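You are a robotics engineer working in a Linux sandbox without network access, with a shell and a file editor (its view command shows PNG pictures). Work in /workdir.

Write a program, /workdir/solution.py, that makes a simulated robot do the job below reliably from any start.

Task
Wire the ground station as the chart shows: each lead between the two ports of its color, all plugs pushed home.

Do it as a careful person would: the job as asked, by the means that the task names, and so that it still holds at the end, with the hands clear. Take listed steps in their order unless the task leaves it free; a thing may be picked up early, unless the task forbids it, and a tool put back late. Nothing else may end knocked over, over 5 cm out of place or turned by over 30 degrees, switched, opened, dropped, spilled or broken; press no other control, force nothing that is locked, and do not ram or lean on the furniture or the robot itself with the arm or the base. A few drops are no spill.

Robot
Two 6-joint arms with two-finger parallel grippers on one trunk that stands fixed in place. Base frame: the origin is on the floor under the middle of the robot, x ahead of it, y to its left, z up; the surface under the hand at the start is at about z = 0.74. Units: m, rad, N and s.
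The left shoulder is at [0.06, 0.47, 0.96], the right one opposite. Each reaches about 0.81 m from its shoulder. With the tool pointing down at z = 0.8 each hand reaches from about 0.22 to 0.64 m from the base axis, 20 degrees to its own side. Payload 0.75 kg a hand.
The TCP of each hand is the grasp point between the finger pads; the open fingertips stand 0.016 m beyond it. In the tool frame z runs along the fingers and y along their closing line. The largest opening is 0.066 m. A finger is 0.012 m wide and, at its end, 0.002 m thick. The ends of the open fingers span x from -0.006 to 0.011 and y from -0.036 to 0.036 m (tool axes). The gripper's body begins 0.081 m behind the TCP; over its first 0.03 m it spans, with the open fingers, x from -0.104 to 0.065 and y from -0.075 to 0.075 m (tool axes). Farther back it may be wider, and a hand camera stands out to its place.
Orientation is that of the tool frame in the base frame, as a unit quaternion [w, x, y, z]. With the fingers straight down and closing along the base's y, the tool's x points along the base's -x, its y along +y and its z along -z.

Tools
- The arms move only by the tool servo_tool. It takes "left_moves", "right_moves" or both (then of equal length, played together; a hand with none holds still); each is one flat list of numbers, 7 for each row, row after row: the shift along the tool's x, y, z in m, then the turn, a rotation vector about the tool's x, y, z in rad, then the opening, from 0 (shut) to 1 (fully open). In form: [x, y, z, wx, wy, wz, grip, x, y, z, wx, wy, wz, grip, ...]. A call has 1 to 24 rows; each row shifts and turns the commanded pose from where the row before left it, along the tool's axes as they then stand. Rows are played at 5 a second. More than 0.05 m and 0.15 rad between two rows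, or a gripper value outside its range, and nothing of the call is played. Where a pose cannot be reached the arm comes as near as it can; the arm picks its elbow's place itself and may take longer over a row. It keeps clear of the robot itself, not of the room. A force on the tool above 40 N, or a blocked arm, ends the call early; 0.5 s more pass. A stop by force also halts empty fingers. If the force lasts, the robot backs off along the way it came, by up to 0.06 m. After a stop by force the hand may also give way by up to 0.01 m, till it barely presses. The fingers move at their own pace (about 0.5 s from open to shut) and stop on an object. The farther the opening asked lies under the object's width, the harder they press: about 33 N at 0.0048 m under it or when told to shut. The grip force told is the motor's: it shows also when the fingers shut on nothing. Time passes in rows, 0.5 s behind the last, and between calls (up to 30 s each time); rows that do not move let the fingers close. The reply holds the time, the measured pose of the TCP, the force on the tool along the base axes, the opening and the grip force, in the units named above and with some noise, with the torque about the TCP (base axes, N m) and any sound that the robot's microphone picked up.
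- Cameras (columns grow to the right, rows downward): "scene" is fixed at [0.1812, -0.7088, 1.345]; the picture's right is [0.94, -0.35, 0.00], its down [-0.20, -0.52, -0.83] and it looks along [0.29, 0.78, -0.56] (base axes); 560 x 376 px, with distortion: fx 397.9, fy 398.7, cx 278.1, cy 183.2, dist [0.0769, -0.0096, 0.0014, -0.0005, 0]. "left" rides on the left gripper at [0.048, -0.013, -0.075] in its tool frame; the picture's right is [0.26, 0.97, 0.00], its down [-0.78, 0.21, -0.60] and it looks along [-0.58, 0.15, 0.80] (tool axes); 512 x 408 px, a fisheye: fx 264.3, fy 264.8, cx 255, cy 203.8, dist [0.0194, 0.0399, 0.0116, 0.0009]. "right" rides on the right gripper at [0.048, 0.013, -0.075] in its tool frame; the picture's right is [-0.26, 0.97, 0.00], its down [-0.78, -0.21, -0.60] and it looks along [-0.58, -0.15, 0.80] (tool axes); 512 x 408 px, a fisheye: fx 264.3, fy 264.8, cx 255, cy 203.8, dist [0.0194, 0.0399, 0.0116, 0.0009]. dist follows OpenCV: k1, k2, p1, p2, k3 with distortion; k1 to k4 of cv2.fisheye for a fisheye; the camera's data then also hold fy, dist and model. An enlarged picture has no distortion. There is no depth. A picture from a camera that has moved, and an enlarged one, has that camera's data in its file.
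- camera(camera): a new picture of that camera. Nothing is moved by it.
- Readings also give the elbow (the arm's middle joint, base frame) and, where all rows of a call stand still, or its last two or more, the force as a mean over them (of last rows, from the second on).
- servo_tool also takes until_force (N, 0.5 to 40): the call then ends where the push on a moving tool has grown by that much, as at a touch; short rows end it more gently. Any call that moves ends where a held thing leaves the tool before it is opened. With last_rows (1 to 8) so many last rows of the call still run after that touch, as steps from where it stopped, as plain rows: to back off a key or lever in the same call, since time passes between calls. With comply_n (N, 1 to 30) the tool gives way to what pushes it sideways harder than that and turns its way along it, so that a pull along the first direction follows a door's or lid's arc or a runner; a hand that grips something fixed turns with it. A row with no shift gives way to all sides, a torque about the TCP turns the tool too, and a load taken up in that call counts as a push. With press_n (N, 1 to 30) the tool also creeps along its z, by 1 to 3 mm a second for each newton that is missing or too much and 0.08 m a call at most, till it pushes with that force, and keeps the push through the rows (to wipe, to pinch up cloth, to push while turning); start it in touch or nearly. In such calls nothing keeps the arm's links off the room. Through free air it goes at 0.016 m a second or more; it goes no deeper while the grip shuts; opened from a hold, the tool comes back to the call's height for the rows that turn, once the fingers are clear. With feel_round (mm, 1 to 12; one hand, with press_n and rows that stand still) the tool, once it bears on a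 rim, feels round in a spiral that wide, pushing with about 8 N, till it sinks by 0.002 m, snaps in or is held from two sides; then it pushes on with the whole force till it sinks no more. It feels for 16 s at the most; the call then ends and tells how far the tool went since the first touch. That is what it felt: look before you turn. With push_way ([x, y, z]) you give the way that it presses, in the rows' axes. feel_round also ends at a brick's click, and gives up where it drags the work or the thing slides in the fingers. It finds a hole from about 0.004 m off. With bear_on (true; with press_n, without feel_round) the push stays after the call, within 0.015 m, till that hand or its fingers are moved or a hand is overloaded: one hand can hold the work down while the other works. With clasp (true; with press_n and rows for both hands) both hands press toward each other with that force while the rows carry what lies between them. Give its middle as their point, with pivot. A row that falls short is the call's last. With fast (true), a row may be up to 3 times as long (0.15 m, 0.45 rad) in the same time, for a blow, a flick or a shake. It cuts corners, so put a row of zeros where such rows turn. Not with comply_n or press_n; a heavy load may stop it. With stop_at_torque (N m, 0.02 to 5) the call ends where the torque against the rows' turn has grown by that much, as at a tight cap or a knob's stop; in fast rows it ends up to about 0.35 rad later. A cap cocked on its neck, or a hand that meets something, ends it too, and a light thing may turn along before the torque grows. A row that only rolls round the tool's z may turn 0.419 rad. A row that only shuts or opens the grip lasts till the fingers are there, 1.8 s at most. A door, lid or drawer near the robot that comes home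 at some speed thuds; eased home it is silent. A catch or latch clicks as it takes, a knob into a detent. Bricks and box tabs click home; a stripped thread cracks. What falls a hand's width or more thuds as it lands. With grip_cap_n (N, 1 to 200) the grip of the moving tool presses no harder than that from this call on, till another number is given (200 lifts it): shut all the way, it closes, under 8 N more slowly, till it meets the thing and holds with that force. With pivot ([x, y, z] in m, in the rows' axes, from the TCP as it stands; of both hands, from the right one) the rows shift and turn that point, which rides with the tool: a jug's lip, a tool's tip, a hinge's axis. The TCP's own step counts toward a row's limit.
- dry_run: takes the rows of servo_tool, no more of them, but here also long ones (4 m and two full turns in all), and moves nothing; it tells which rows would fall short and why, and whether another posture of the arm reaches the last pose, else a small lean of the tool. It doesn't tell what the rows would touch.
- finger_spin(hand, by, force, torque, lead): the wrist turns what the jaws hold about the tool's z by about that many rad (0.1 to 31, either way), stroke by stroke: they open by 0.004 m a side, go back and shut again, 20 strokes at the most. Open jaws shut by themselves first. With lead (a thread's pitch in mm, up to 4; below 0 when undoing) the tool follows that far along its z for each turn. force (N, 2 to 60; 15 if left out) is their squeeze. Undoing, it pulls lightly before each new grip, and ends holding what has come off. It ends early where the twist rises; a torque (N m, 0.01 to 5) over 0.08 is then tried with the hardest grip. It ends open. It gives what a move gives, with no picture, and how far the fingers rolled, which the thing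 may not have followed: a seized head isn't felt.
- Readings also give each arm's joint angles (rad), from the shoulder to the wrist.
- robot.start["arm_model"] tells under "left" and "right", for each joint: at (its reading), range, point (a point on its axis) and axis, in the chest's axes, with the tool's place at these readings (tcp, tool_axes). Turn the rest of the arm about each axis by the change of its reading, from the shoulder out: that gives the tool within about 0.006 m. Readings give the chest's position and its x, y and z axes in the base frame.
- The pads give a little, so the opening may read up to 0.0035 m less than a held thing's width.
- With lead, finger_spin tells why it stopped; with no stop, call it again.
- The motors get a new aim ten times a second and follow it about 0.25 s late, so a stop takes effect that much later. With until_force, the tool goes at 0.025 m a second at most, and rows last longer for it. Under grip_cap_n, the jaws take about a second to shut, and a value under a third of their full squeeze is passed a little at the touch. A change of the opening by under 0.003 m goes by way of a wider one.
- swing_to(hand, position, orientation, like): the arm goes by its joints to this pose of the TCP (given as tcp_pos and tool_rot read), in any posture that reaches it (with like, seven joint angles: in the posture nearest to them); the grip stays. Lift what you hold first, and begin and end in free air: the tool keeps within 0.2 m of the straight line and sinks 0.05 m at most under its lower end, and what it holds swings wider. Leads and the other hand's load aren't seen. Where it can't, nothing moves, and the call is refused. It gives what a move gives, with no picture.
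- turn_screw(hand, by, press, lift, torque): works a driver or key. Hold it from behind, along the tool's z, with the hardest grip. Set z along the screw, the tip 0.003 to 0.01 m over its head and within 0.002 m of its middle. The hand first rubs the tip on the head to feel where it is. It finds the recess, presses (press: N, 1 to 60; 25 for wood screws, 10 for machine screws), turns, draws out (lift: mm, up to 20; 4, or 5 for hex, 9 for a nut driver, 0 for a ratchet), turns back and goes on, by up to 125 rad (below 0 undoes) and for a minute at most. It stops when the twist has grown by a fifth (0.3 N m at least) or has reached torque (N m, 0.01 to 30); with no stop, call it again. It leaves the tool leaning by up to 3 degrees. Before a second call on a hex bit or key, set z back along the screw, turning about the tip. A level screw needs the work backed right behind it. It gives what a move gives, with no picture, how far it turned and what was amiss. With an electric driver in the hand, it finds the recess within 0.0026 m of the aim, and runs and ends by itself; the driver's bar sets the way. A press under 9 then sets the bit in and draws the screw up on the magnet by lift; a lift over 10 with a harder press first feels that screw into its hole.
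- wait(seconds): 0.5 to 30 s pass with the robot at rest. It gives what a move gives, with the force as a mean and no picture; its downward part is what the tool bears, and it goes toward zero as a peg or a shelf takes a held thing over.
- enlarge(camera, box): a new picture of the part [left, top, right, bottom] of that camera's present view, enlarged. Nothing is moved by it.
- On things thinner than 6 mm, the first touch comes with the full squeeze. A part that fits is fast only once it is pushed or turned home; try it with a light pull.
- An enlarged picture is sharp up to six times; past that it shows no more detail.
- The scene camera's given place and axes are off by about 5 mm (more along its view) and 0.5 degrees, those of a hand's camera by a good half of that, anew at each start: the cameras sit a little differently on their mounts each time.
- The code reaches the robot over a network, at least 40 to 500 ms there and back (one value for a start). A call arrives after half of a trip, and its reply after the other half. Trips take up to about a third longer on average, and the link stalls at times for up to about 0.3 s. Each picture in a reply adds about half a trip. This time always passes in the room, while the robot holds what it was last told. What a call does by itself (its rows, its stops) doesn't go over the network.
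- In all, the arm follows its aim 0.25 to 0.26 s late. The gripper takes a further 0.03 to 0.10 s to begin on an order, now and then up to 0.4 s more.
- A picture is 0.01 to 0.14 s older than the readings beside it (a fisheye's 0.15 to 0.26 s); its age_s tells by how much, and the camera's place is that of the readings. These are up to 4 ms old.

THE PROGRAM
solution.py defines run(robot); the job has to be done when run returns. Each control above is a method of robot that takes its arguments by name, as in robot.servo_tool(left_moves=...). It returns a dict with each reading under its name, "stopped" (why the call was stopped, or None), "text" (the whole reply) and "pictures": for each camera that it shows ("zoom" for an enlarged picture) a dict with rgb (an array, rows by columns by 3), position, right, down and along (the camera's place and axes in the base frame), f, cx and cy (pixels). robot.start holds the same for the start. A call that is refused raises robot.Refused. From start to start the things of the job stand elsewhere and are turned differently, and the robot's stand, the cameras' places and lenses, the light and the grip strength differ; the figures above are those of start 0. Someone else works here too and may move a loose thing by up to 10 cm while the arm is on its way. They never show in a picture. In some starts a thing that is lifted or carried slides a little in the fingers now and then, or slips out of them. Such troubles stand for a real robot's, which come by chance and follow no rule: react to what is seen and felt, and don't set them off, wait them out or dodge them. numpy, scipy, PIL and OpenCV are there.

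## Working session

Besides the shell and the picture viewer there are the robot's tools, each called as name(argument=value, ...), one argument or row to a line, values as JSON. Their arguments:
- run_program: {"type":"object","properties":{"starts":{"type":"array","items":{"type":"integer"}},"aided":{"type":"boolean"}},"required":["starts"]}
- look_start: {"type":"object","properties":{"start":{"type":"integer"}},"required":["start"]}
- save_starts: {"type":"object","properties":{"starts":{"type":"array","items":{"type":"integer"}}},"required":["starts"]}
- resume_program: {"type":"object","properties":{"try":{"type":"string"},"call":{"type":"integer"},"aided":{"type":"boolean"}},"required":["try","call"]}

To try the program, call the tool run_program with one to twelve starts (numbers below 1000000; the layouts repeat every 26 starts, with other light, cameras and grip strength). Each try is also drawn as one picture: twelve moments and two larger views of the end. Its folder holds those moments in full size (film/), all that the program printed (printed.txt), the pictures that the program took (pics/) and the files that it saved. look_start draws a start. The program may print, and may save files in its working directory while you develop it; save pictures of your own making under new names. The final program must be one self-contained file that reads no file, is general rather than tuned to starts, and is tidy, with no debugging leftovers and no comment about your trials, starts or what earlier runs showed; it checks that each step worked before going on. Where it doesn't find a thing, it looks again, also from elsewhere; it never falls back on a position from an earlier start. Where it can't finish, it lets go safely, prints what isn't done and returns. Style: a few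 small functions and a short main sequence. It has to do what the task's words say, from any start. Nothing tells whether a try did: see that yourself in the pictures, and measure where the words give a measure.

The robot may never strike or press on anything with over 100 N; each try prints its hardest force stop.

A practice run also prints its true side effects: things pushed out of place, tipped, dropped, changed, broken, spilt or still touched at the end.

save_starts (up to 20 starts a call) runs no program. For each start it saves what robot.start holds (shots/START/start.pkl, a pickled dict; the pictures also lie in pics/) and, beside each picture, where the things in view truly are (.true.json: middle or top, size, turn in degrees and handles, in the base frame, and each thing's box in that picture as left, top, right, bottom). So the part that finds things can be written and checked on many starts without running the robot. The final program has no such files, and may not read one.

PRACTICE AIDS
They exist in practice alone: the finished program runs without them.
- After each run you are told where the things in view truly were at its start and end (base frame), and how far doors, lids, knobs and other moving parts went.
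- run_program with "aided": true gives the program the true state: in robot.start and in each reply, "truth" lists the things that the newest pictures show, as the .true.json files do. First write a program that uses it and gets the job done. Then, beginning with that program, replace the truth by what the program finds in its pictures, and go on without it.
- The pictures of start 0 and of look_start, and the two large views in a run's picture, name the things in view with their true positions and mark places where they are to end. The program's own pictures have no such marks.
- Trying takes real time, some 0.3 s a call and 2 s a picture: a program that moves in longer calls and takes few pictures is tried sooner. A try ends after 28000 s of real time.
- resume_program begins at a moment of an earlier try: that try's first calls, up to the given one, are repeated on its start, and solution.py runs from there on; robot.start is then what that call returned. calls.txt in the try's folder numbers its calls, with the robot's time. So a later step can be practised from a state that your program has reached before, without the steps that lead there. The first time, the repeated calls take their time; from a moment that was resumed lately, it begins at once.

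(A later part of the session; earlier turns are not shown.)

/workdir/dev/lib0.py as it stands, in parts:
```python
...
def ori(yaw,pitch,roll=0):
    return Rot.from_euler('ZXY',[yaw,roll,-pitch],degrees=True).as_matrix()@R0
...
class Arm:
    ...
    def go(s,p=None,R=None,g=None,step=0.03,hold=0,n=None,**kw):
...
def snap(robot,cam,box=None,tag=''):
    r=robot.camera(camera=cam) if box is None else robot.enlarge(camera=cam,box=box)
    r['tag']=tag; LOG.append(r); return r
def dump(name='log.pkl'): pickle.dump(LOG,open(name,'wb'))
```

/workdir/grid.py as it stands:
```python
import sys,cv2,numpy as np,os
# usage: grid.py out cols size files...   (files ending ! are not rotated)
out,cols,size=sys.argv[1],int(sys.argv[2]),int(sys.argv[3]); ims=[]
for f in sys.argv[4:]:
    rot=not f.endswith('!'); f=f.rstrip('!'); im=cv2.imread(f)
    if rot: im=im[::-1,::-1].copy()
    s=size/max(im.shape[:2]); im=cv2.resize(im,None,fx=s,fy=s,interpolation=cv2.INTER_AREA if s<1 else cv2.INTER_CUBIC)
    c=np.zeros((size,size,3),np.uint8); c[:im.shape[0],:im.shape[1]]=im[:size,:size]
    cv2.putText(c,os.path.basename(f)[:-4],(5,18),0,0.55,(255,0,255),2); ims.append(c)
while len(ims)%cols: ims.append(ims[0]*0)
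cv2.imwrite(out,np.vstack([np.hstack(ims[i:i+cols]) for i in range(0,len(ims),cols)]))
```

View /workdir/v/a.png

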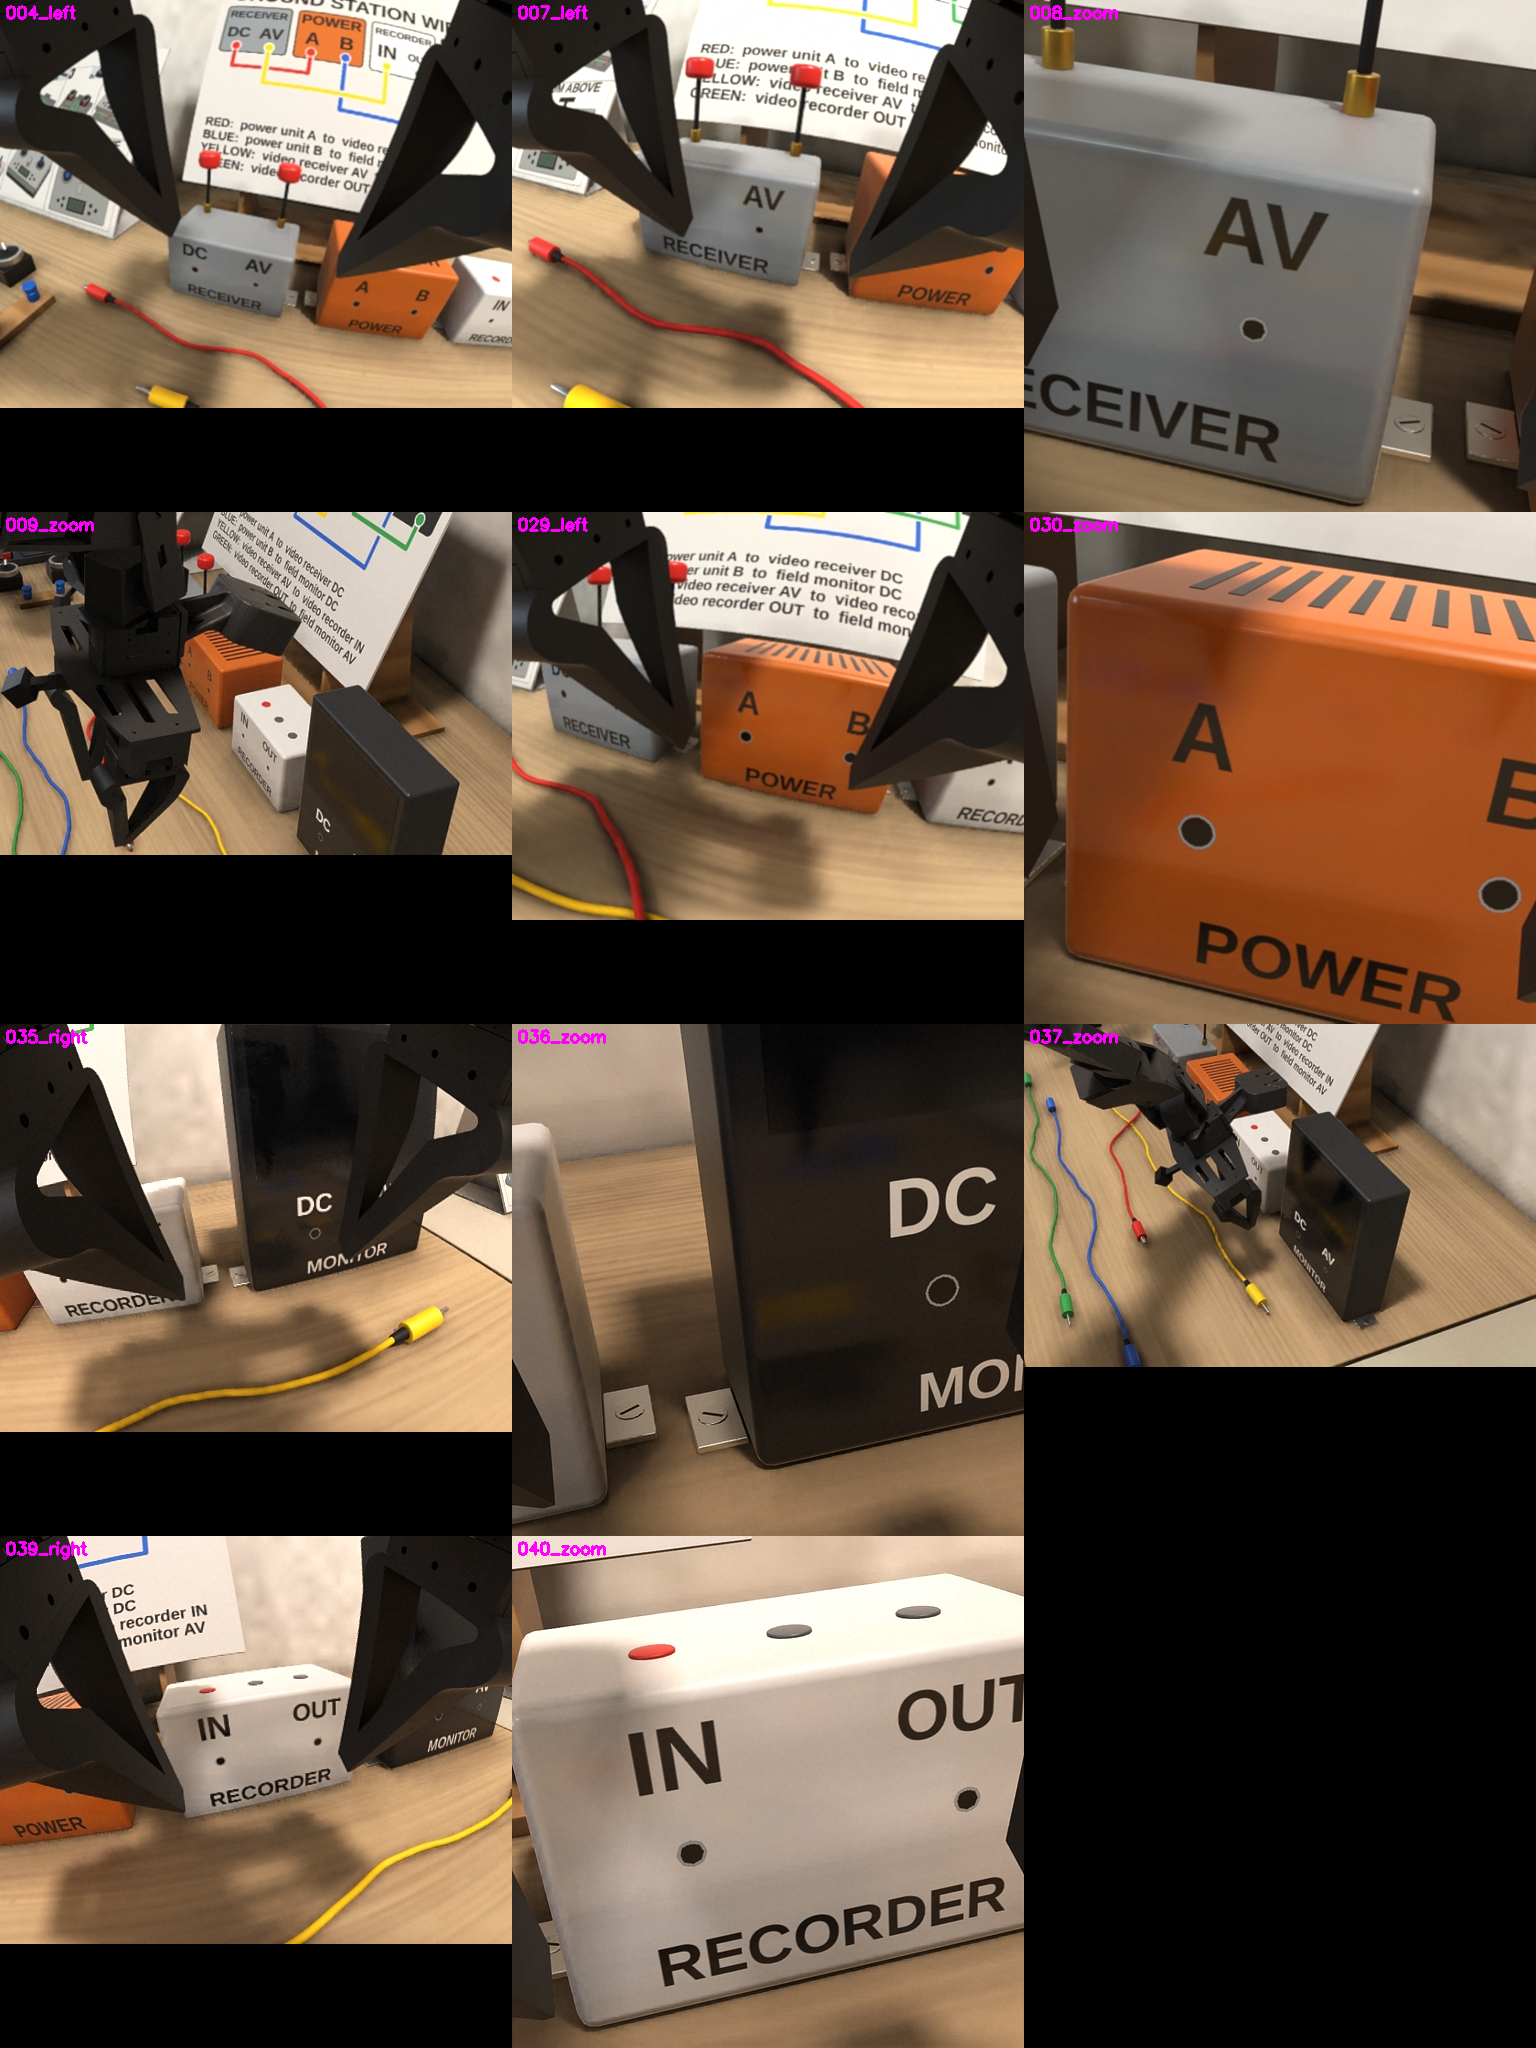

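```bash
cd /workdir; cat > dev/geo.py <<'E'
import numpy as np, cv2, pickle, json
from scipy.spatial.transform import Rotation as Rot
from scipy.optimize import least_squares
np.set_printoptions(precision=4,suppress=True,linewidth=200)
def axes(p): 
    M=np.array([p['right'],p['down'],p['along']],float).T
    u,_,vt=np.linalg.svd(M); return u@vt
def proj_cam(p,X):
    X=np.atleast_2d(X); m=p.get('model'); fy=p.get('fy',p['f'])
    if m=='fisheye':
        r=np.hypot(X[:,0],X[:,1]); th=np.arctan2(r,X[:,2]); k=p['dist']
        d=th*(1+k[0]*th**2+k[1]*th**4+k[2]*th**6+k[3]*th**8)/np.maximum(r,1e-12)
        x,y=X[:,0]*d,X[:,1]*d
    else:
        x,y=X[:,0]/X[:,2],X[:,1]/X[:,2]
        if m=='radial':
            k=p['dist']; r2=x*x+y*y; g=1+k[0]*r2+k[1]*r2**2+k[4]*r2**3
            x,y=x*g+2*k[2]*x*y+k[3]*(r2+2*x*x), y*g+k[2]*(r2+2*y*y)+2*k[3]*x*y
    return np.c_[p['f']*x+p['cx'],fy*y+p['cy']]
def proj(p,X,R=None,t=None):
    R=axes(p) if R is None else R; t=np.array(p['position']) if t is None else t
    return proj_cam(p,(np.atleast_2d(X)-t)@R)
def rays_cam(p,uv):
    uv=np.atleast_2d(uv).astype(float); K=np.array([[p['f'],0,p['cx']],[0,p.get('fy',p['f']),p['cy']],[0,0,1]]); m=p.get('model')
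    if m=='fisheye': n=cv2.fisheye.undistortPoints(uv[:,None],K,np.array(p['dist']))[:,0]
    else: n=cv2.undistortPoints(uv[:,None],K,np.array(p['dist']) if m else None)[:,0]
    r=np.c_[n,np.ones(len(n))]; return r/np.linalg.norm(r,axis=1)[:,None]
def q2R(q): return Rot.from_quat([q[1],q[2],q[3],q[0]]).as_matrix()
def load(s): return pickle.load(open(f'shots/{s}/start.pkl','rb'))
def truth(s,c): return json.load(open(f'shots/{s}/pics/000_{c}.true.json'))['things']
E
cat > dev/a1.py <<'E'
from geo import *
for s in range(26):
    d=load(s)
    for c in ['left','right','scene']:
        p=d['pictures'][c]; X=[];U=[]
        for t in truth(s,c):
            if 'box' in t and ('plug' in t['name'] or 'stick end' in t['name']):
                b=t['box']; u=[(b[0]+b[2])/2,(b[1]+b[3])/2]
                if -60<u[0]<570 and -60<u[1]<470: X.append(t['centre']);U.append(u)
        X=np.array(X);U=np.array(U); R=axes(p); t0=np.array(p['position'])
        f=lambda v: np.r_[(proj(p,X,Rot.from_rotvec(v[:3]).as_matrix()@R,t0+v[3:])-U).ravel(),v[3:]/0.01]
        o=least_squares(f,np.zeros(6)); v=o.x
        if c!='scene':
            tcp=np.array(d[c+'_tcp_pos']); e=Rot.from_rotvec(v[:3]).apply(tcp-t0)+t0+v[3:]-tcp
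        else: e=np.zeros(3)
        print(s,c,len(X),'rot',np.degrees(v[:3]).round(1),'cam',(v[3:]*1000).round(1),'tcp',(e*1000).round(1),'rms',np.sqrt(np.mean(o.fun[:-3]**2)).round(2))
E
PYTHONPATH=dev python3 dev/a1.py
```

```text
Traceback (most recent call last):
  File "/workdir/dev/a1.py", line 1, in <module>
    from geo import *
  File "/workdir/dev/geo.py", line 1, in <module>
    import numpy as np, cv2, pickle, json
ModuleNotFoundError: No module named 'cv2'
```

```bash
cd /workdir; echo $PYTHONPATH; python3 dev/a1.py
```

```text
0 left 7 rot [ 1.1  0.3 -0.5] cam [ 6.1  2.3 -0.2] tcp [ 5.8  3.4 -0.2] rms 0.39
0 right 8 rot [0.2 3.3 1.9] cam [ 6.4 -5.7  5.4] tcp [ 2.4 -3.9  2.8] rms 0.62
0 scene 8 rot [-0.3  0.2 -0.6] cam [ 2.3 -0.7  2.5] tcp [0. 0. 0.] rms 0.19
1 left 9 rot [2.5 0.  2.7] cam [16.1 -2.8  4.2] tcp [15.3  2.6  4.9] rms 0.79
1 right 6 rot [1.1 4.9 0.6] cam [ 18.3 -14.4   0.3] tcp [ 11.8 -12.5  -3.7] rms 0.65
1 scene 7 rot [0.3 0.3 0. ] cam [-1.3 -2.2  2.8] tcp [0. 0. 0.] rms 0.29
2 left 8 rot [-1.1  0.4  1.4] cam [-0.5  0.7  0.6] tcp [-1.4  0.4 -0. ] rms 0.28
2 right 8 rot [ 2.   1.2 -4.2] cam [-0.1  9.5  1.1] tcp [-2.7  8.8 -0.3] rms 0.34
2 scene 8 rot [-0.1  0.4 -0.4] cam [ 1.2  0.6 -0.4] tcp [0. 0. 0.] rms 0.16
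3 left 8 rot [-1.2 -3.9 -2. ] cam [-9.4 -1.  -2.4] tcp [-3.9 -4.3  0.8] rms 0.6
3 right 9 rot [ 3.  -1.2  0. ] cam [-12.2   5.8   6. ] tcp [-10.5   9.7   6.5] rms 2.0
3 scene 8 rot [0.1 0.  0.3] cam [-0.7 -1.1  6.1] tcp [0. 0. 0.] rms 0.33
4 left 9 rot [ 0.2  0.3 -1.7] cam [3.8 2.7 0.1] tcp [ 3.8  1.6 -0. ] rms 0.48
4 right 10 rot [ 3.2  0.7 -4.9] cam [2.3 2.9 2.5] tcp [0.2 3.2 1.1] rms 0.33
4 scene 10 rot [ 0.2  0.4 -0.4] cam [ 2.9  3.2 -0.4] tcp [0. 0. 0.] rms 1.03
5 left 10 rot [-0.7 -2.6  0.3] cam [-7.5 -3.1 -3.6] tcp [-4.2 -3.8 -1.6] rms 0.39
5 right 7 rot [-0.6 -0.6 -0.9] cam [ 2.6 -0.3 -3.2] tcp [ 3.1 -1.8 -2.6] rms 0.47
5 scene 10 rot [-0.3  0.  -0.3] cam [-0.1 -0.5 -0.5] tcp [0. 0. 0.] rms 0.27
6 left 10 rot [ 0.1  2.8 -0.7] cam [2.6 6.7 1.5] tcp [-0.9  6.4 -0.6] rms 0.34
6 right 10 rot [ 3.8 -0.5  2.7] cam [-6.4  1.   1.4] tcp [-5.3  8.3  1.2] rms 0.39
6 scene 10 rot [ 0.6 -0.2 -0.5] cam [ 3.  -1.   4.6] tcp [0. 0. 0.] rms 0.33
7 left 10 rot [ 1.3 -1.  -0.5] cam [ 7.3 -0.1 -2.4] tcp [ 8.8  1.2 -1.2] rms 0.72
7 right 8 rot [ 1.2  2.6 -2.8] cam [ 8.2  9.1 21.6] tcp [ 3.9  8.4 19.2] rms 2.01
7 scene 10 rot [-0.1 -0.1 -0.4] cam [ 2.3  2.  -1.9] tcp [0. 0. 0.] rms 0.99
8 left 7 rot [ 2.7  0.7 -0.9] cam [ 7.   4.2 -2.1] tcp [ 6.4  7.  -2. ] rms 0.27
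8 right 6 rot [ 0.2 -1.   0.5] cam [ 3.6 -5.6 -5.4] tcp [ 5.1 -4.9 -4.6] rms 0.27
8 scene 8 rot [-0.2 -0.   0.5] cam [2.9 3.2 5.1] tcp [0. 0. 0.] rms 0.6
9 left 10 rot [-1.5  0.3 -0.2] cam [-3.6  5.9  7. ] tcp [-4.   3.8  6.4] rms 0.39
9 right 10 rot [ 0.4  3.3 -4.2] cam [ 3.8 -0.2  5.2] tcp [-1.7 -3.1  2.4] rms 0.34
9 scene 10 rot [ 0.1 -0.2  0.5] cam [ 0.9 -0.6  0.3] tcp [0. 0. 0.] rms 0.21
10 left 8 rot [-0.2  1.9 -1.4] cam [-0.1 -2.2 10.2] tcp [-2.2 -3.7  8.6] rms 0.87
10 right 8 rot [ 0.3 -2.5 -1. ] cam [-8.6  2.4  2.6] tcp [-5.6  2.   4.7] rms 1.53
10 scene 8 rot [-0.1 -0.1  0.1] cam [-0.6 -3.9 -0.8] tcp [0. 0. 0.] rms 0.24
11 left 10 rot [ 0.5 -2.8  0.4] cam [-1.  -3.6 -1.6] tcp [ 2.5 -2.6  1. ] rms 0.2
11 right 10 rot [ 1.9  0.4 -2.9] cam [-0.9  4.9 -0.3] tcp [-2.1  5.  -1.1] rms 0.37
11 scene 10 rot [0.1 0.3 0.3] cam [-2.5  7.3  3.5] tcp [0. 0. 0.] rms 0.31
12 left 10 rot [-0.5 -0.7 -1.6] cam [-3.6  3.  -1.8] tcp [-2.4  1.  -1.3] rms 0.28
12 right 10 rot [1.  1.3 0.2] cam [2.2 1.1 0.2] tcp [ 0.5  2.6 -1.1] rms 0.33
12 scene 10 rot [0.4 0.2 0.2] cam [-0.  -2.  -1.1] tcp [0. 0. 0.] rms 0.31
13 left 10 rot [-1.5 -1.4 -2.2] cam [-1.5 -0.3 -7.3] tcp [ 0.8 -4.  -6.4] rms 0.37
13 right 8 rot [ 0.1  0.7 -0.6] cam [ 2.5 -4.1  2.1] tcp [ 1.4 -4.4  1.5] rms 0.6
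13 scene 6 rot [0.2 0.1 0.4] cam [-4.2 -8.1 13.7] tcp [0. 0. 0.] rms 1.42
14 left 10 rot [ 1.  -1.5 -1.5] cam [ 2.6  0.5 -6.9] tcp [ 5.   0.5 -5.4] rms 0.28
14 right 8 rot [-2.3  2.2 -0.5] cam [17.2  1.8  5.3] tcp [14.  -1.6  4. ] rms 0.75
14 scene 10 rot [ 0.4  0.4 -0. ] cam [-2.7  3.2  3.4] tcp [0. 0. 0.] rms 0.34
15 left 10 rot [ 0.  -1.6 -0.6] cam [ 1.7 -1.1 -5.7] tcp [ 3.9 -1.5 -4.5] rms 0.43
15 right 6 rot [-0.4 -0.4  0.2] cam [-5.1 -4.   0.8] tcp [-4.5 -4.3  1.2] rms 0.43
15 scene 10 rot [-0.2  0.5 -0.2] cam [-3.2 -0.1  6.4] tcp [0. 0. 0.] rms 0.29
16 left 10 rot [-0.3  0.8  1.2] cam [0.2 3.2 4.6] tcp [-1.2  3.7  3.9] rms 0.3
16 right 7 rot [-1.5 -3.2 -0.9] cam [-2.2  4.1 -4.2] tcp [ 1.7  1.4 -1.1] rms 0.4
16 scene 9 rot [ 0.   0.8 -0.1] cam [1.5 1.4 1.2] tcp [0. 0. 0.] rms 0.33
17 left 9 rot [-3.9  2.4  1.9] cam [-1.7  3.2  4.7] tcp [-5.4 -0.5  2. ] rms 0.34
17 right 8 rot [-1.9  3.2 -1.6] cam [29.2  5.7  8.3] tcp [24.5  1.8  6.4] rms 1.06
17 scene 7 rot [-0.5 -0.   0.3] cam [ 1.9  5.1 -1.1] tcp [0. 0. 0.] rms 0.2
18 left 9 rot [-0.7  0.4 -1. ] cam [ 1.6  4.6 -6.3] tcp [ 1.3  2.9 -6.8] rms 0.36
18 right 10 rot [-4.  -0.8  2.4] cam [2.6 2.3 0.6] tcp [ 4.2 -0.9  2.3] rms 0.36
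18 scene 10 rot [-0.1 -0.3  0.2] cam [ 3.9 -6.1 -3.3] tcp [0. 0. 0.] rms 0.27
19 left 10 rot [-0.   0.2  1.2] cam [ 3.3 -1.8 -2.5] tcp [ 2.8 -0.9 -2.7] rms 0.34
19 right 8 rot [ 2.3  1.6 -1.9] cam [ 1.  -4.1 -2.2] tcp [-1.5 -2.7 -4. ] rms 0.33
19 scene 10 rot [-0.4 -0.2 -0.8] cam [-0.8  5.8  0.2] tcp [0. 0. 0.] rms 0.27
20 left 10 rot [-1.1  0.2  0.5] cam [-1.9  2.4  4. ] tcp [-2.2  1.3  3.6] rms 0.24
20 right 6 rot [ 0.7  1.5 -1.4] cam [12.   0.6  1.7] tcp [9.6 0.3 0.3] rms 0.49
20 scene 10 rot [-0.3  0.8 -0.2] cam [3.5 7.7 2.4] tcp [0. 0. 0.] rms 0.72
21 left 9 rot [2.9 0.6 4.9] cam [ 5.2 -1.9  1. ] tcp [3.  5.7 1.4] rms 0.37
21 right 10 rot [ 4.4  2.  -2.6] cam [-0.9  0.8  1.3] tcp [-4.2  4.7 -1.1] rms 0.37
21 scene 10 rot [-0.3  0.2  0. ] cam [-0.9 -2.9 -2. ] tcp [0. 0. 0.] rms 0.23
22 left 7 rot [ 1.6 -0.8  1.3] cam [ 1.6 -4.3  3.2] tcp [ 2.4 -1.2  4.3] rms 0.26
22 right 7 rot [0.2 1.5 1.4] cam [ 4.  -4.5  2.2] tcp [ 2.4 -3.1  1. ] rms 1.04
22 scene 8 rot [-0.8 -0.1 -0.3] cam [-0.6  0.4  2.1] tcp [0. 0. 0.] rms 0.34
23 left 7 rot [ 0.7 -5.  -1.3] cam [ 2.   0.1 -5.8] tcp [ 8.7 -0.2 -1.2] rms 0.31
23 right 8 rot [-2.2 -3.1 -2.9] cam [ 4.5  5.8 -7.2] tcp [ 7.7  0.5 -3.9] rms 0.33
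23 scene 7 rot [ 0.2  0.6 -0.3] cam [ 1.2  2.1 -0.8] tcp [0. 0. 0.] rms 0.44
24 left 10 rot [-0.3 -2.9 -1.9] cam [-3.8 -1.8 -2.9] tcp [ 0.5 -3.9 -0.4] rms 0.45
24 right 9 rot [ 2.6  2.2 -2.1] cam [ 2.2 -1.4  1. ] tcp [-1.2  0.4 -1.4] rms 0.35
24 scene 10 rot [ 0.3 -0.6 -0.1] cam [-4.9 -7.1  0.5] tcp [0. 0. 0.] rms 0.22
25 left 9 rot [-2.1 -1.2  1.7] cam [-1.   0.2 -2.7] tcp [ 0.2 -1.3 -2.2] rms 0.25
25 right 10 rot [2.6 1.4 3.5] cam [-2.8 -1.6  6.5] tcp [-4.1  4.7  4.9] rms 0.41
25 scene 10 rot [-0.3 -0.2 -0.3] cam [-2.4  6.7  7.2] tcp [0. 0. 0.] rms 0.87
```

```bash
cd /workdir; cat >> dev/lib0.py <<'E'
def settle(A,p,R=None,tol=0.0007,n=6):
    p=np.array(p,float); R=A.R if R is None else R
    for i in range(n):
        if np.linalg.norm(A.mp-p)<tol: break
        A.go(A.p+(p-A.mp), R@A.mR.T@A.R)
def zoom_at(robot,cam,pic,X,half=43,tag=''):
    M=np.array([pic['right'],pic['down'],pic['along']]); x=M@(np.array(X)-pic['position'])
    if pic.get('model')=='fisheye':
        r=np.hypot(x[0],x[1]); th=np.arctan2(r,x[2]); k=pic['dist']; d=th*(1+k[0]*th**2+k[1]*th**4)/r; u,v=x[0]*d,x[1]*d
    else: u,v=x[0]/x[2],x[1]/x[2]
    u=u*pic['f']+pic['cx']; v=v*pic['f']+pic['cy']; h,w=pic['rgb'].shape[:2]
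    u=int(np.clip(u,half,w-half-1)); v=int(np.clip(v,half,h-half-1))
    return snap(robot,cam,[u-half,v-half,u+half,v+half],tag)
def look(robot,A,X=None,half=43,tag=''):
    r=snap(robot,A.side,tag=tag); r['state']=A.r
    if X is not None:
        z=zoom_at(robot,A.side,r['pictures'][A.side],X,half,tag); z['state']=A.r
    return r
def tr(r,name): return [(t['centre'],t['yaw'],t['tilt']) for t in r['truth'] if t['name']==name]
E
cat > dev/e2.py <<'E'
def run(robot):
    L=Arm(robot,'left'); Rr=Arm(robot,'right')
    Rr.go([0.36,-0.05,0.86],ori(80,35),g=1)
    P=np.array([0.417,0.247,0.7465])
    R=ori(91,25); zt=R[:,2]
    L.go(P+[0,0,0.15],R,g=0.45); look(robot,L,P)
    L.go(P+[0,-0.004,0.05]); L.go(hold=3); look(robot,L,P)
    settle(L,P+[0,-0.008,0.025]); look(robot,L,P,60)
    look(robot,Rr,P+[0,0,0.02],43)
    r=L.go(L.p+[0,0,-0.025],step=0.003,until_force=4); print(r['text'])
    r=L.go(hold=3); print(r['text'])
    look(robot,L,P,60); look(robot,Rr,P+[0,0,0.01],43)
    r=L.go(g=0,hold=2); print(r['text'])
    look(robot,L,P,60); look(robot,Rr,P+[0,0,0.01],43)
    L.p=L.mp.copy()
    r=L.go(L.p+[0,0,0.06]); print(r['text'],tr(r,'yellow plug'))
    r=look(robot,L,L.mp+0.012*zt,60); print(tr(r,'yellow plug')); 
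    r=L.go([0.45,0.2,0.80],ori(0,25)); 
    r=look(robot,L,L.mp+0.012*L.R[:,2],60); print(tr(r,'yellow plug')); look(robot,Rr,L.mp,43)
    r=L.go([0.48,0.2,0.785]); L.go(hold=3)
    r=look(robot,L,L.mp+0.012*L.R[:,2],60); print(tr(r,'yellow plug')); look(robot,Rr,L.mp+[0.02,0,0],43)
    dump()
E
cat dev/lib0.py dev/e2.py > solution.py
```

```text
(no output)
```

run_program(
  starts=[0],
  aided=true,
)

```text
start 0: the program ran to its end; ended at 28 s after 43 calls; force stops 0; side effects: gs yellow lead a is still touched; picture: runs/005_start0/film.png
truly, at the start (base frame, m): red lead middle [0.43, 0.129, 0.744]; red plug middle [0.488, 0.363, 0.746], turned 177.0 degrees; red plug middle [0.369, -0.104, 0.746], turned 178.0 degrees; blue lead middle [0.315, -0.03, 0.743]; blue plug middle [0.33, 0.217, 0.746], turned 177.0 degrees; blue plug middle [0.303, -0.277, 0.746], turned 177.0 degrees; yellow lead middle [0.439, -0.002, 0.743]; yellow plug middle [0.417, 0.247, 0.746], turned -179.0 degrees; yellow plug middle [0.458, -0.251, 0.746], turned -176.0 degrees; green lead middle [0.284, 0.059, 0.743]; green plug middle [0.311, 0.308, 0.746], turned 174.0 degrees; green plug middle [0.256, -0.189, 0.746], turned 174.0 degrees; blue stick end middle [0.395, 0.415, 0.759], turned -90.0 degrees; blue stick end middle [0.445, 0.415, 0.759], turned -90.0 degrees; peg block middle [0.42, 0.415, 0.747], turned -90.0 degrees; wiring chart middle [0.706, 0.129, 0.923], turned -89.0 degrees
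truly, at the end (base frame, m): red lead middle [0.428, 0.127, 0.745]; red plug middle [0.488, 0.363, 0.746], turned 177.0 degrees; red plug middle [0.367, -0.109, 0.746], turned 175.0 degrees; blue lead middle [0.315, -0.03, 0.743]; blue plug middle [0.33, 0.217, 0.746], turned 177.0 degrees; blue plug middle [0.303, -0.277, 0.746], turned 177.0 degrees; yellow lead middle [0.43, 0.005, 0.748]; yellow plug middle [0.486, 0.198, 0.776], turned 88.0 degrees; yellow plug middle [0.458, -0.24, 0.746], turned -175.0 degrees; green lead middle [0.284, 0.059, 0.743]; green plug middle [0.311, 0.308, 0.746], turned 174.0 degrees; green plug middle [0.256, -0.189, 0.746], turned 174.0 degrees; blue stick end middle [0.445, 0.415, 0.759], turned -90.0 degrees; peg block middle [0.42, 0.415, 0.747], turned -90.0 degrees; blue stick end middle [0.395, 0.415, 0.759], turned -90.0 degrees; wiring chart middle [0.706, 0.129, 0.923], turned -89.0 degrees
2127  0.0902  0.074 ] F [-0.5, 0.2, 1.8] w 0.0108 []
time: 19.8
left_tcp_pos: [0.4167, 0.2379, 0.757]
left_tool_rot: [-0.151, 0.697, -0.684, -0.155]
left_wrist_force: [-0.5, 0.2, 1.8]
left_mean force: [-0.51, 0.33, 1.09]
left_ft_torque: [0.01, 0.08, -0.02]
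left_width: 0.0108
left_finger_force: 32.7
left_joint angles: [0.723, 0.768, 0.0, 1.515, -0.342, 1.183, 2.492]
left_elbow: [0.248, 0.304, 1.1339]
right_tcp_pos: [0.3589, -0.0472, 0.8641]
right_tool_rot: [0.233, -0.611, 0.731, 0.195]
right_wrist_force: [0.4, 0.4, 0.6]
right_mean force: [0.47, 0.57, 0.38]
right_ft_torque: [0.0, 0.04, -0.02]
right_width: 0.0659
right_finger_force: 0.0
right_joint angles: [0.838, 0.422, 0.0, 1.801, 0.719, 0.482, -1.129]
right_elbow: [0.179, -0.3381, 1.209]
left joints allow a turn about the tool's z of: [5.411, -0.524]
chest position: [-0.0002, 0.0, 0.9598]
chest axes: [[1.0, 0.0, 0.0], [0.0, 1.0, 0.0], [0.0, 0.0, 1.0]]
t=21.1 left cmd [0.4167 0.2379 0.817 ] err mm [-1.9  1.9 -7. ] rot deg [0.1188 0.3565 0.3819] F [1.1, -0.9, -1.8] w 0.0108 []
time: 21.1
left_tcp_pos: [0.4148, 0.2398, 0.81]
left_tool_rot: [-0.151, 0.698, -0.682, -0.159]
left_wrist_force: [1.1, -0.9, -1.8]
left_ft_torque: [0.0, -0.03, 0.01]
left_width: 0.0108
left_finger_force: 32.7
left_joint angles: [0.723, 0.658, 0.0, 1.517, -0.328, 1.297, 2.457]
left_elbow: [0.2329, 0.317, 1.161]
right_tcp_pos: [0.3589, -0.0472, 0.864]
right_tool_rot: [0.233, -0.611, 0.731, 0.195]
right_wrist_force: [1.2, -0.3, 0.6]
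right_ft_torque: [-0.02, 0.02, 0.02]
right_width: 0.0659
right_finger_force: 0.1
right_joint angles: [0.838, 0.422, 0.0, 1.801, 0.719, 0.482, -1.131]
right_elbow: [0.179, -0.3381, 1.209]
left joints allow a turn about the tool's z of: [5.411, -0.524]
chest position: [-0.0002, 0.0, 0.9598]
chest axes: [[1.0, 0.0, 0.0], [0.0, 1.0, 0.0], [0.0, 0.0, 1.0]] [([0.417, 0.249, 0.799], -178.0, 90), ([0.458, -0.241, 0.746], -175.0, 90)]
[([0.417, 0.25, 0.799], -178.0, 91), ([0.458, -0.241, 0.746], -175.0, 90)]
t=24.8 left cmd [0.45 0.2  0.8 ] err mm [-1.7 -2.  -4.2] rot deg [ 0.1367  0.5143 -0.0871] F [1.2, -2.3, -2.3] w 0.0108 []
[([0.457, 0.197, 0.783], 87.0, 89), ([0.458, -0.241, 0.746], -175.0, 90)]
t=26.1 left cmd [0.48  0.2   0.785] err mm [-3.3 -1.2  3.7] rot deg [-0.4477  0.0419 -0.0992] F [-0.6, 0.8, 0.5] w 0.0108 []
t=27.5 left cmd [0.48  0.2   0.785] err mm [-2.5 -1.3  3.6] rot deg [-0.4725  0.0419  0.0127] F [-2.2, 1.6, 0.3] w 0.0108 []
[([0.486, 0.198, 0.776], 88.0, 89), ([0.458, -0.24, 0.746], -175.0, 90)]
```

```bash
cd /workdir; grep -v "^right\|^chest\|elbow\|allow" runs/005_start0/printed.txt | head -60; P=runs/005_start0/pics; ls $P/*.png | wc -l; python3 grid.py v/a.png 4 400 $(ls $P/*.png | tail -n +4 | head -16);  python3 grid.py v/b.png 4 400 $(ls $P/*.png | tail -n +20)
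```

```text
t=3.3 right cmd [ 0.36 -0.05  0.86] err mm [-1.1  3.2  5.5] rot deg [ 0.2859 -0.1643 -0.0853] F [-0.9, 0.2, 1.1] w 0.0659 []
t=6.6 left cmd [0.417  0.247  0.8965] err mm [-2.5 -2.2  1. ] rot deg [-0.4275  0.1985 -0.7892] F [-3.0, 2.5, 0.5] w 0.03 []
t=8.1 left cmd [0.417  0.243  0.7965] err mm [ 3.  -3.7  5.4] rot deg [-0.6614 -0.2163 -0.0504] F [0.7, -0.5, 0.4] w 0.03 []
t=9.5 left cmd [0.417  0.243  0.7965] err mm [ 3.3 -3.6  4.2] rot deg [-0.6773 -0.3569 -0.1652] F [0.3, 0.6, -0.2] w 0.03 []
t=10.4 left cmd [0.4137 0.2426 0.7673] err mm [ 2.8 -2.2  3.5] rot deg [-0.5963  0.0729  0.2611] F [0.3, 0.4, 0.5] w 0.03 []
t=11.1 left cmd [0.4142 0.2412 0.768 ] err mm [ 3.3 -2.5  2.4] rot deg [-0.6887 -0.0361  0.1435] F [0.5, -0.7, -0.1] w 0.03 []
t=11.9 left cmd [0.4137 0.2415 0.7691] err mm [ 3.  -2.1  1.1] rot deg [-0.6831 -0.0899  0.1293] F [2.5, -1.5, -0.8] w 0.03 []
t=12.6 left cmd [0.414  0.2411 0.7704] err mm [ 2.3 -1.4 -0.1] rot deg [-0.5199 -0.1049 -0.044 ] F [0.3, -0.7, -0.1] w 0.03 []
t=13.4 left cmd [0.4147 0.2404 0.7716] err mm [ 1.  -0.3 -1.1] rot deg [-0.1993  0.0022 -0.0241] F [-0.5, 0.8, -0.7] w 0.03 []
t=14.1 left cmd [0.416  0.2393 0.7726] err mm [-0.6  0.9 -1.9] rot deg [0.2159 0.3315 0.1277] F [-1.3, 0.3, 0.4] w 0.03 []
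STOP stopped in row 9 (left hand): the force on the tool changed by as much as was asked; the commanded pose now lies on the row's line, as far along as the tool got
t=16.8 left cmd [0.416  0.2393 0.7476] err mm [ 0.7 -1.   9.5] rot deg [-0.0371  0.1095 -0.0047] F [-0.7, 1.4, 0.9] w 0.03 []
time: 16.8
left_tcp_pos: [0.4167, 0.2383, 0.7571]
left_tool_rot: [-0.152, 0.696, -0.684, -0.156]
left_wrist_force: [-0.7, 1.4, 0.9]
left_ft_torque: [-0.04, 0.03, -0.02]
left_width: 0.03
left_finger_force: 0.3
left_joint angles: [0.723, 0.768, 0.0, 1.517, -0.342, 1.185, 2.492]
stopped in row 9 (left hand): the force on the tool changed by as much as was asked; the commanded pose now lies on the row's line, as far along as the tool got
t=18.1 left cmd [0.416  0.2393 0.7476] err mm [ 0.7 -1.1  9.5] rot deg [-0.0371  0.1095 -0.0047] F [-0.7, 0.4, 0.6] w 0.03 []
time: 18.1
left_tcp_pos: [0.4167, 0.2382, 0.7571]
left_tool_rot: [-0.152, 0.696, -0.684, -0.156]
left_wrist_force: [-0.7, 0.4, 0.6]
left_mean force: [-0.78, 0.98, 0.77]
left_ft_torque: [-0.02, 0.02, 0.0]
left_width: 0.03
left_finger_force: 0.0
left_joint angles: [0.723, 0.768, 0.0, 1.515, -0.342, 1.185, 2.492]
t=19.8 left cmd [0.416  0.2393 0.7476] err mm [ 0.7 -1.4  9.4] rot deg [-0.2127  0.0902  0.074 ] F [-0.5, 0.2, 1.8] w 0.0108 []
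time: 19.8
left_tcp_pos: [0.4167, 0.2379, 0.757]
left_tool_rot: [-0.151, 0.697, -0.684, -0.155]
left_wrist_force: [-0.5, 0.2, 1.8]
left_mean force: [-0.51, 0.33, 1.09]
left_ft_torque: [0.01, 0.08, -0.02]
left_width: 0.0108
left_finger_force: 32.7
left_joint angles: [0.723, 0.768, 0.0, 1.515, -0.342, 1.183, 2.492]
t=21.1 left cmd [0.4167 0.2379 0.817 ] err mm [-1.9  1.9 -7. ] rot deg [0.1188 0.3565 0.3819] F [1.1, -0.9, -1.8] w 0.0108 []
time: 21.1
left_tcp_pos: [0.4148, 0.2398, 0.81]
left_tool_rot: [-0.151, 0.698, -0.682, -0.159]
left_wrist_force: [1.1, -0.9, -1.8]
left_ft_torque: [0.0, -0.03, 0.01]
left_width: 0.0108
left_finger_force: 32.7
left_joint angles: [0.723, 0.658, 0.0, 1.517, -0.328, 1.297, 2.457]
[([0.417, 0.25, 0.799], -178.0, 91), ([0.458, -0.241, 0.746], -175.0, 90)]
t=24.8 left cmd [0.45 0.2  0.8 ] err mm [-1.7 -2.  -4.2] rot deg [ 0.1367  0.5143 -0.0871] F [1.2, -2.3, -2.3] w 0.0108 []
[([0.457, 0.197, 0.783], 87.0, 89), ([0.458, -0.241, 0.746], -175.0, 90)]
t=26.1 left cmd [0.48  0.2   0.785] err mm [-3.3 -1.2  3.7] rot deg [-0.4477  0.0419 -0.0992] F [-0.6, 0.8, 0.5] w 0.0108 []
t=27.5 left cmd [0.48  0.2   0.785] err mm [-2.5 -1.3  3.6] rot deg [-0.4725  0.0419  0.0127] F [-2.2, 1.6, 0.3] w 0.0108 []
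[([0.486, 0.198, 0.776], 88.0, 89), ([0.458, -0.24, 0.746], -175.0, 90)]
29
```

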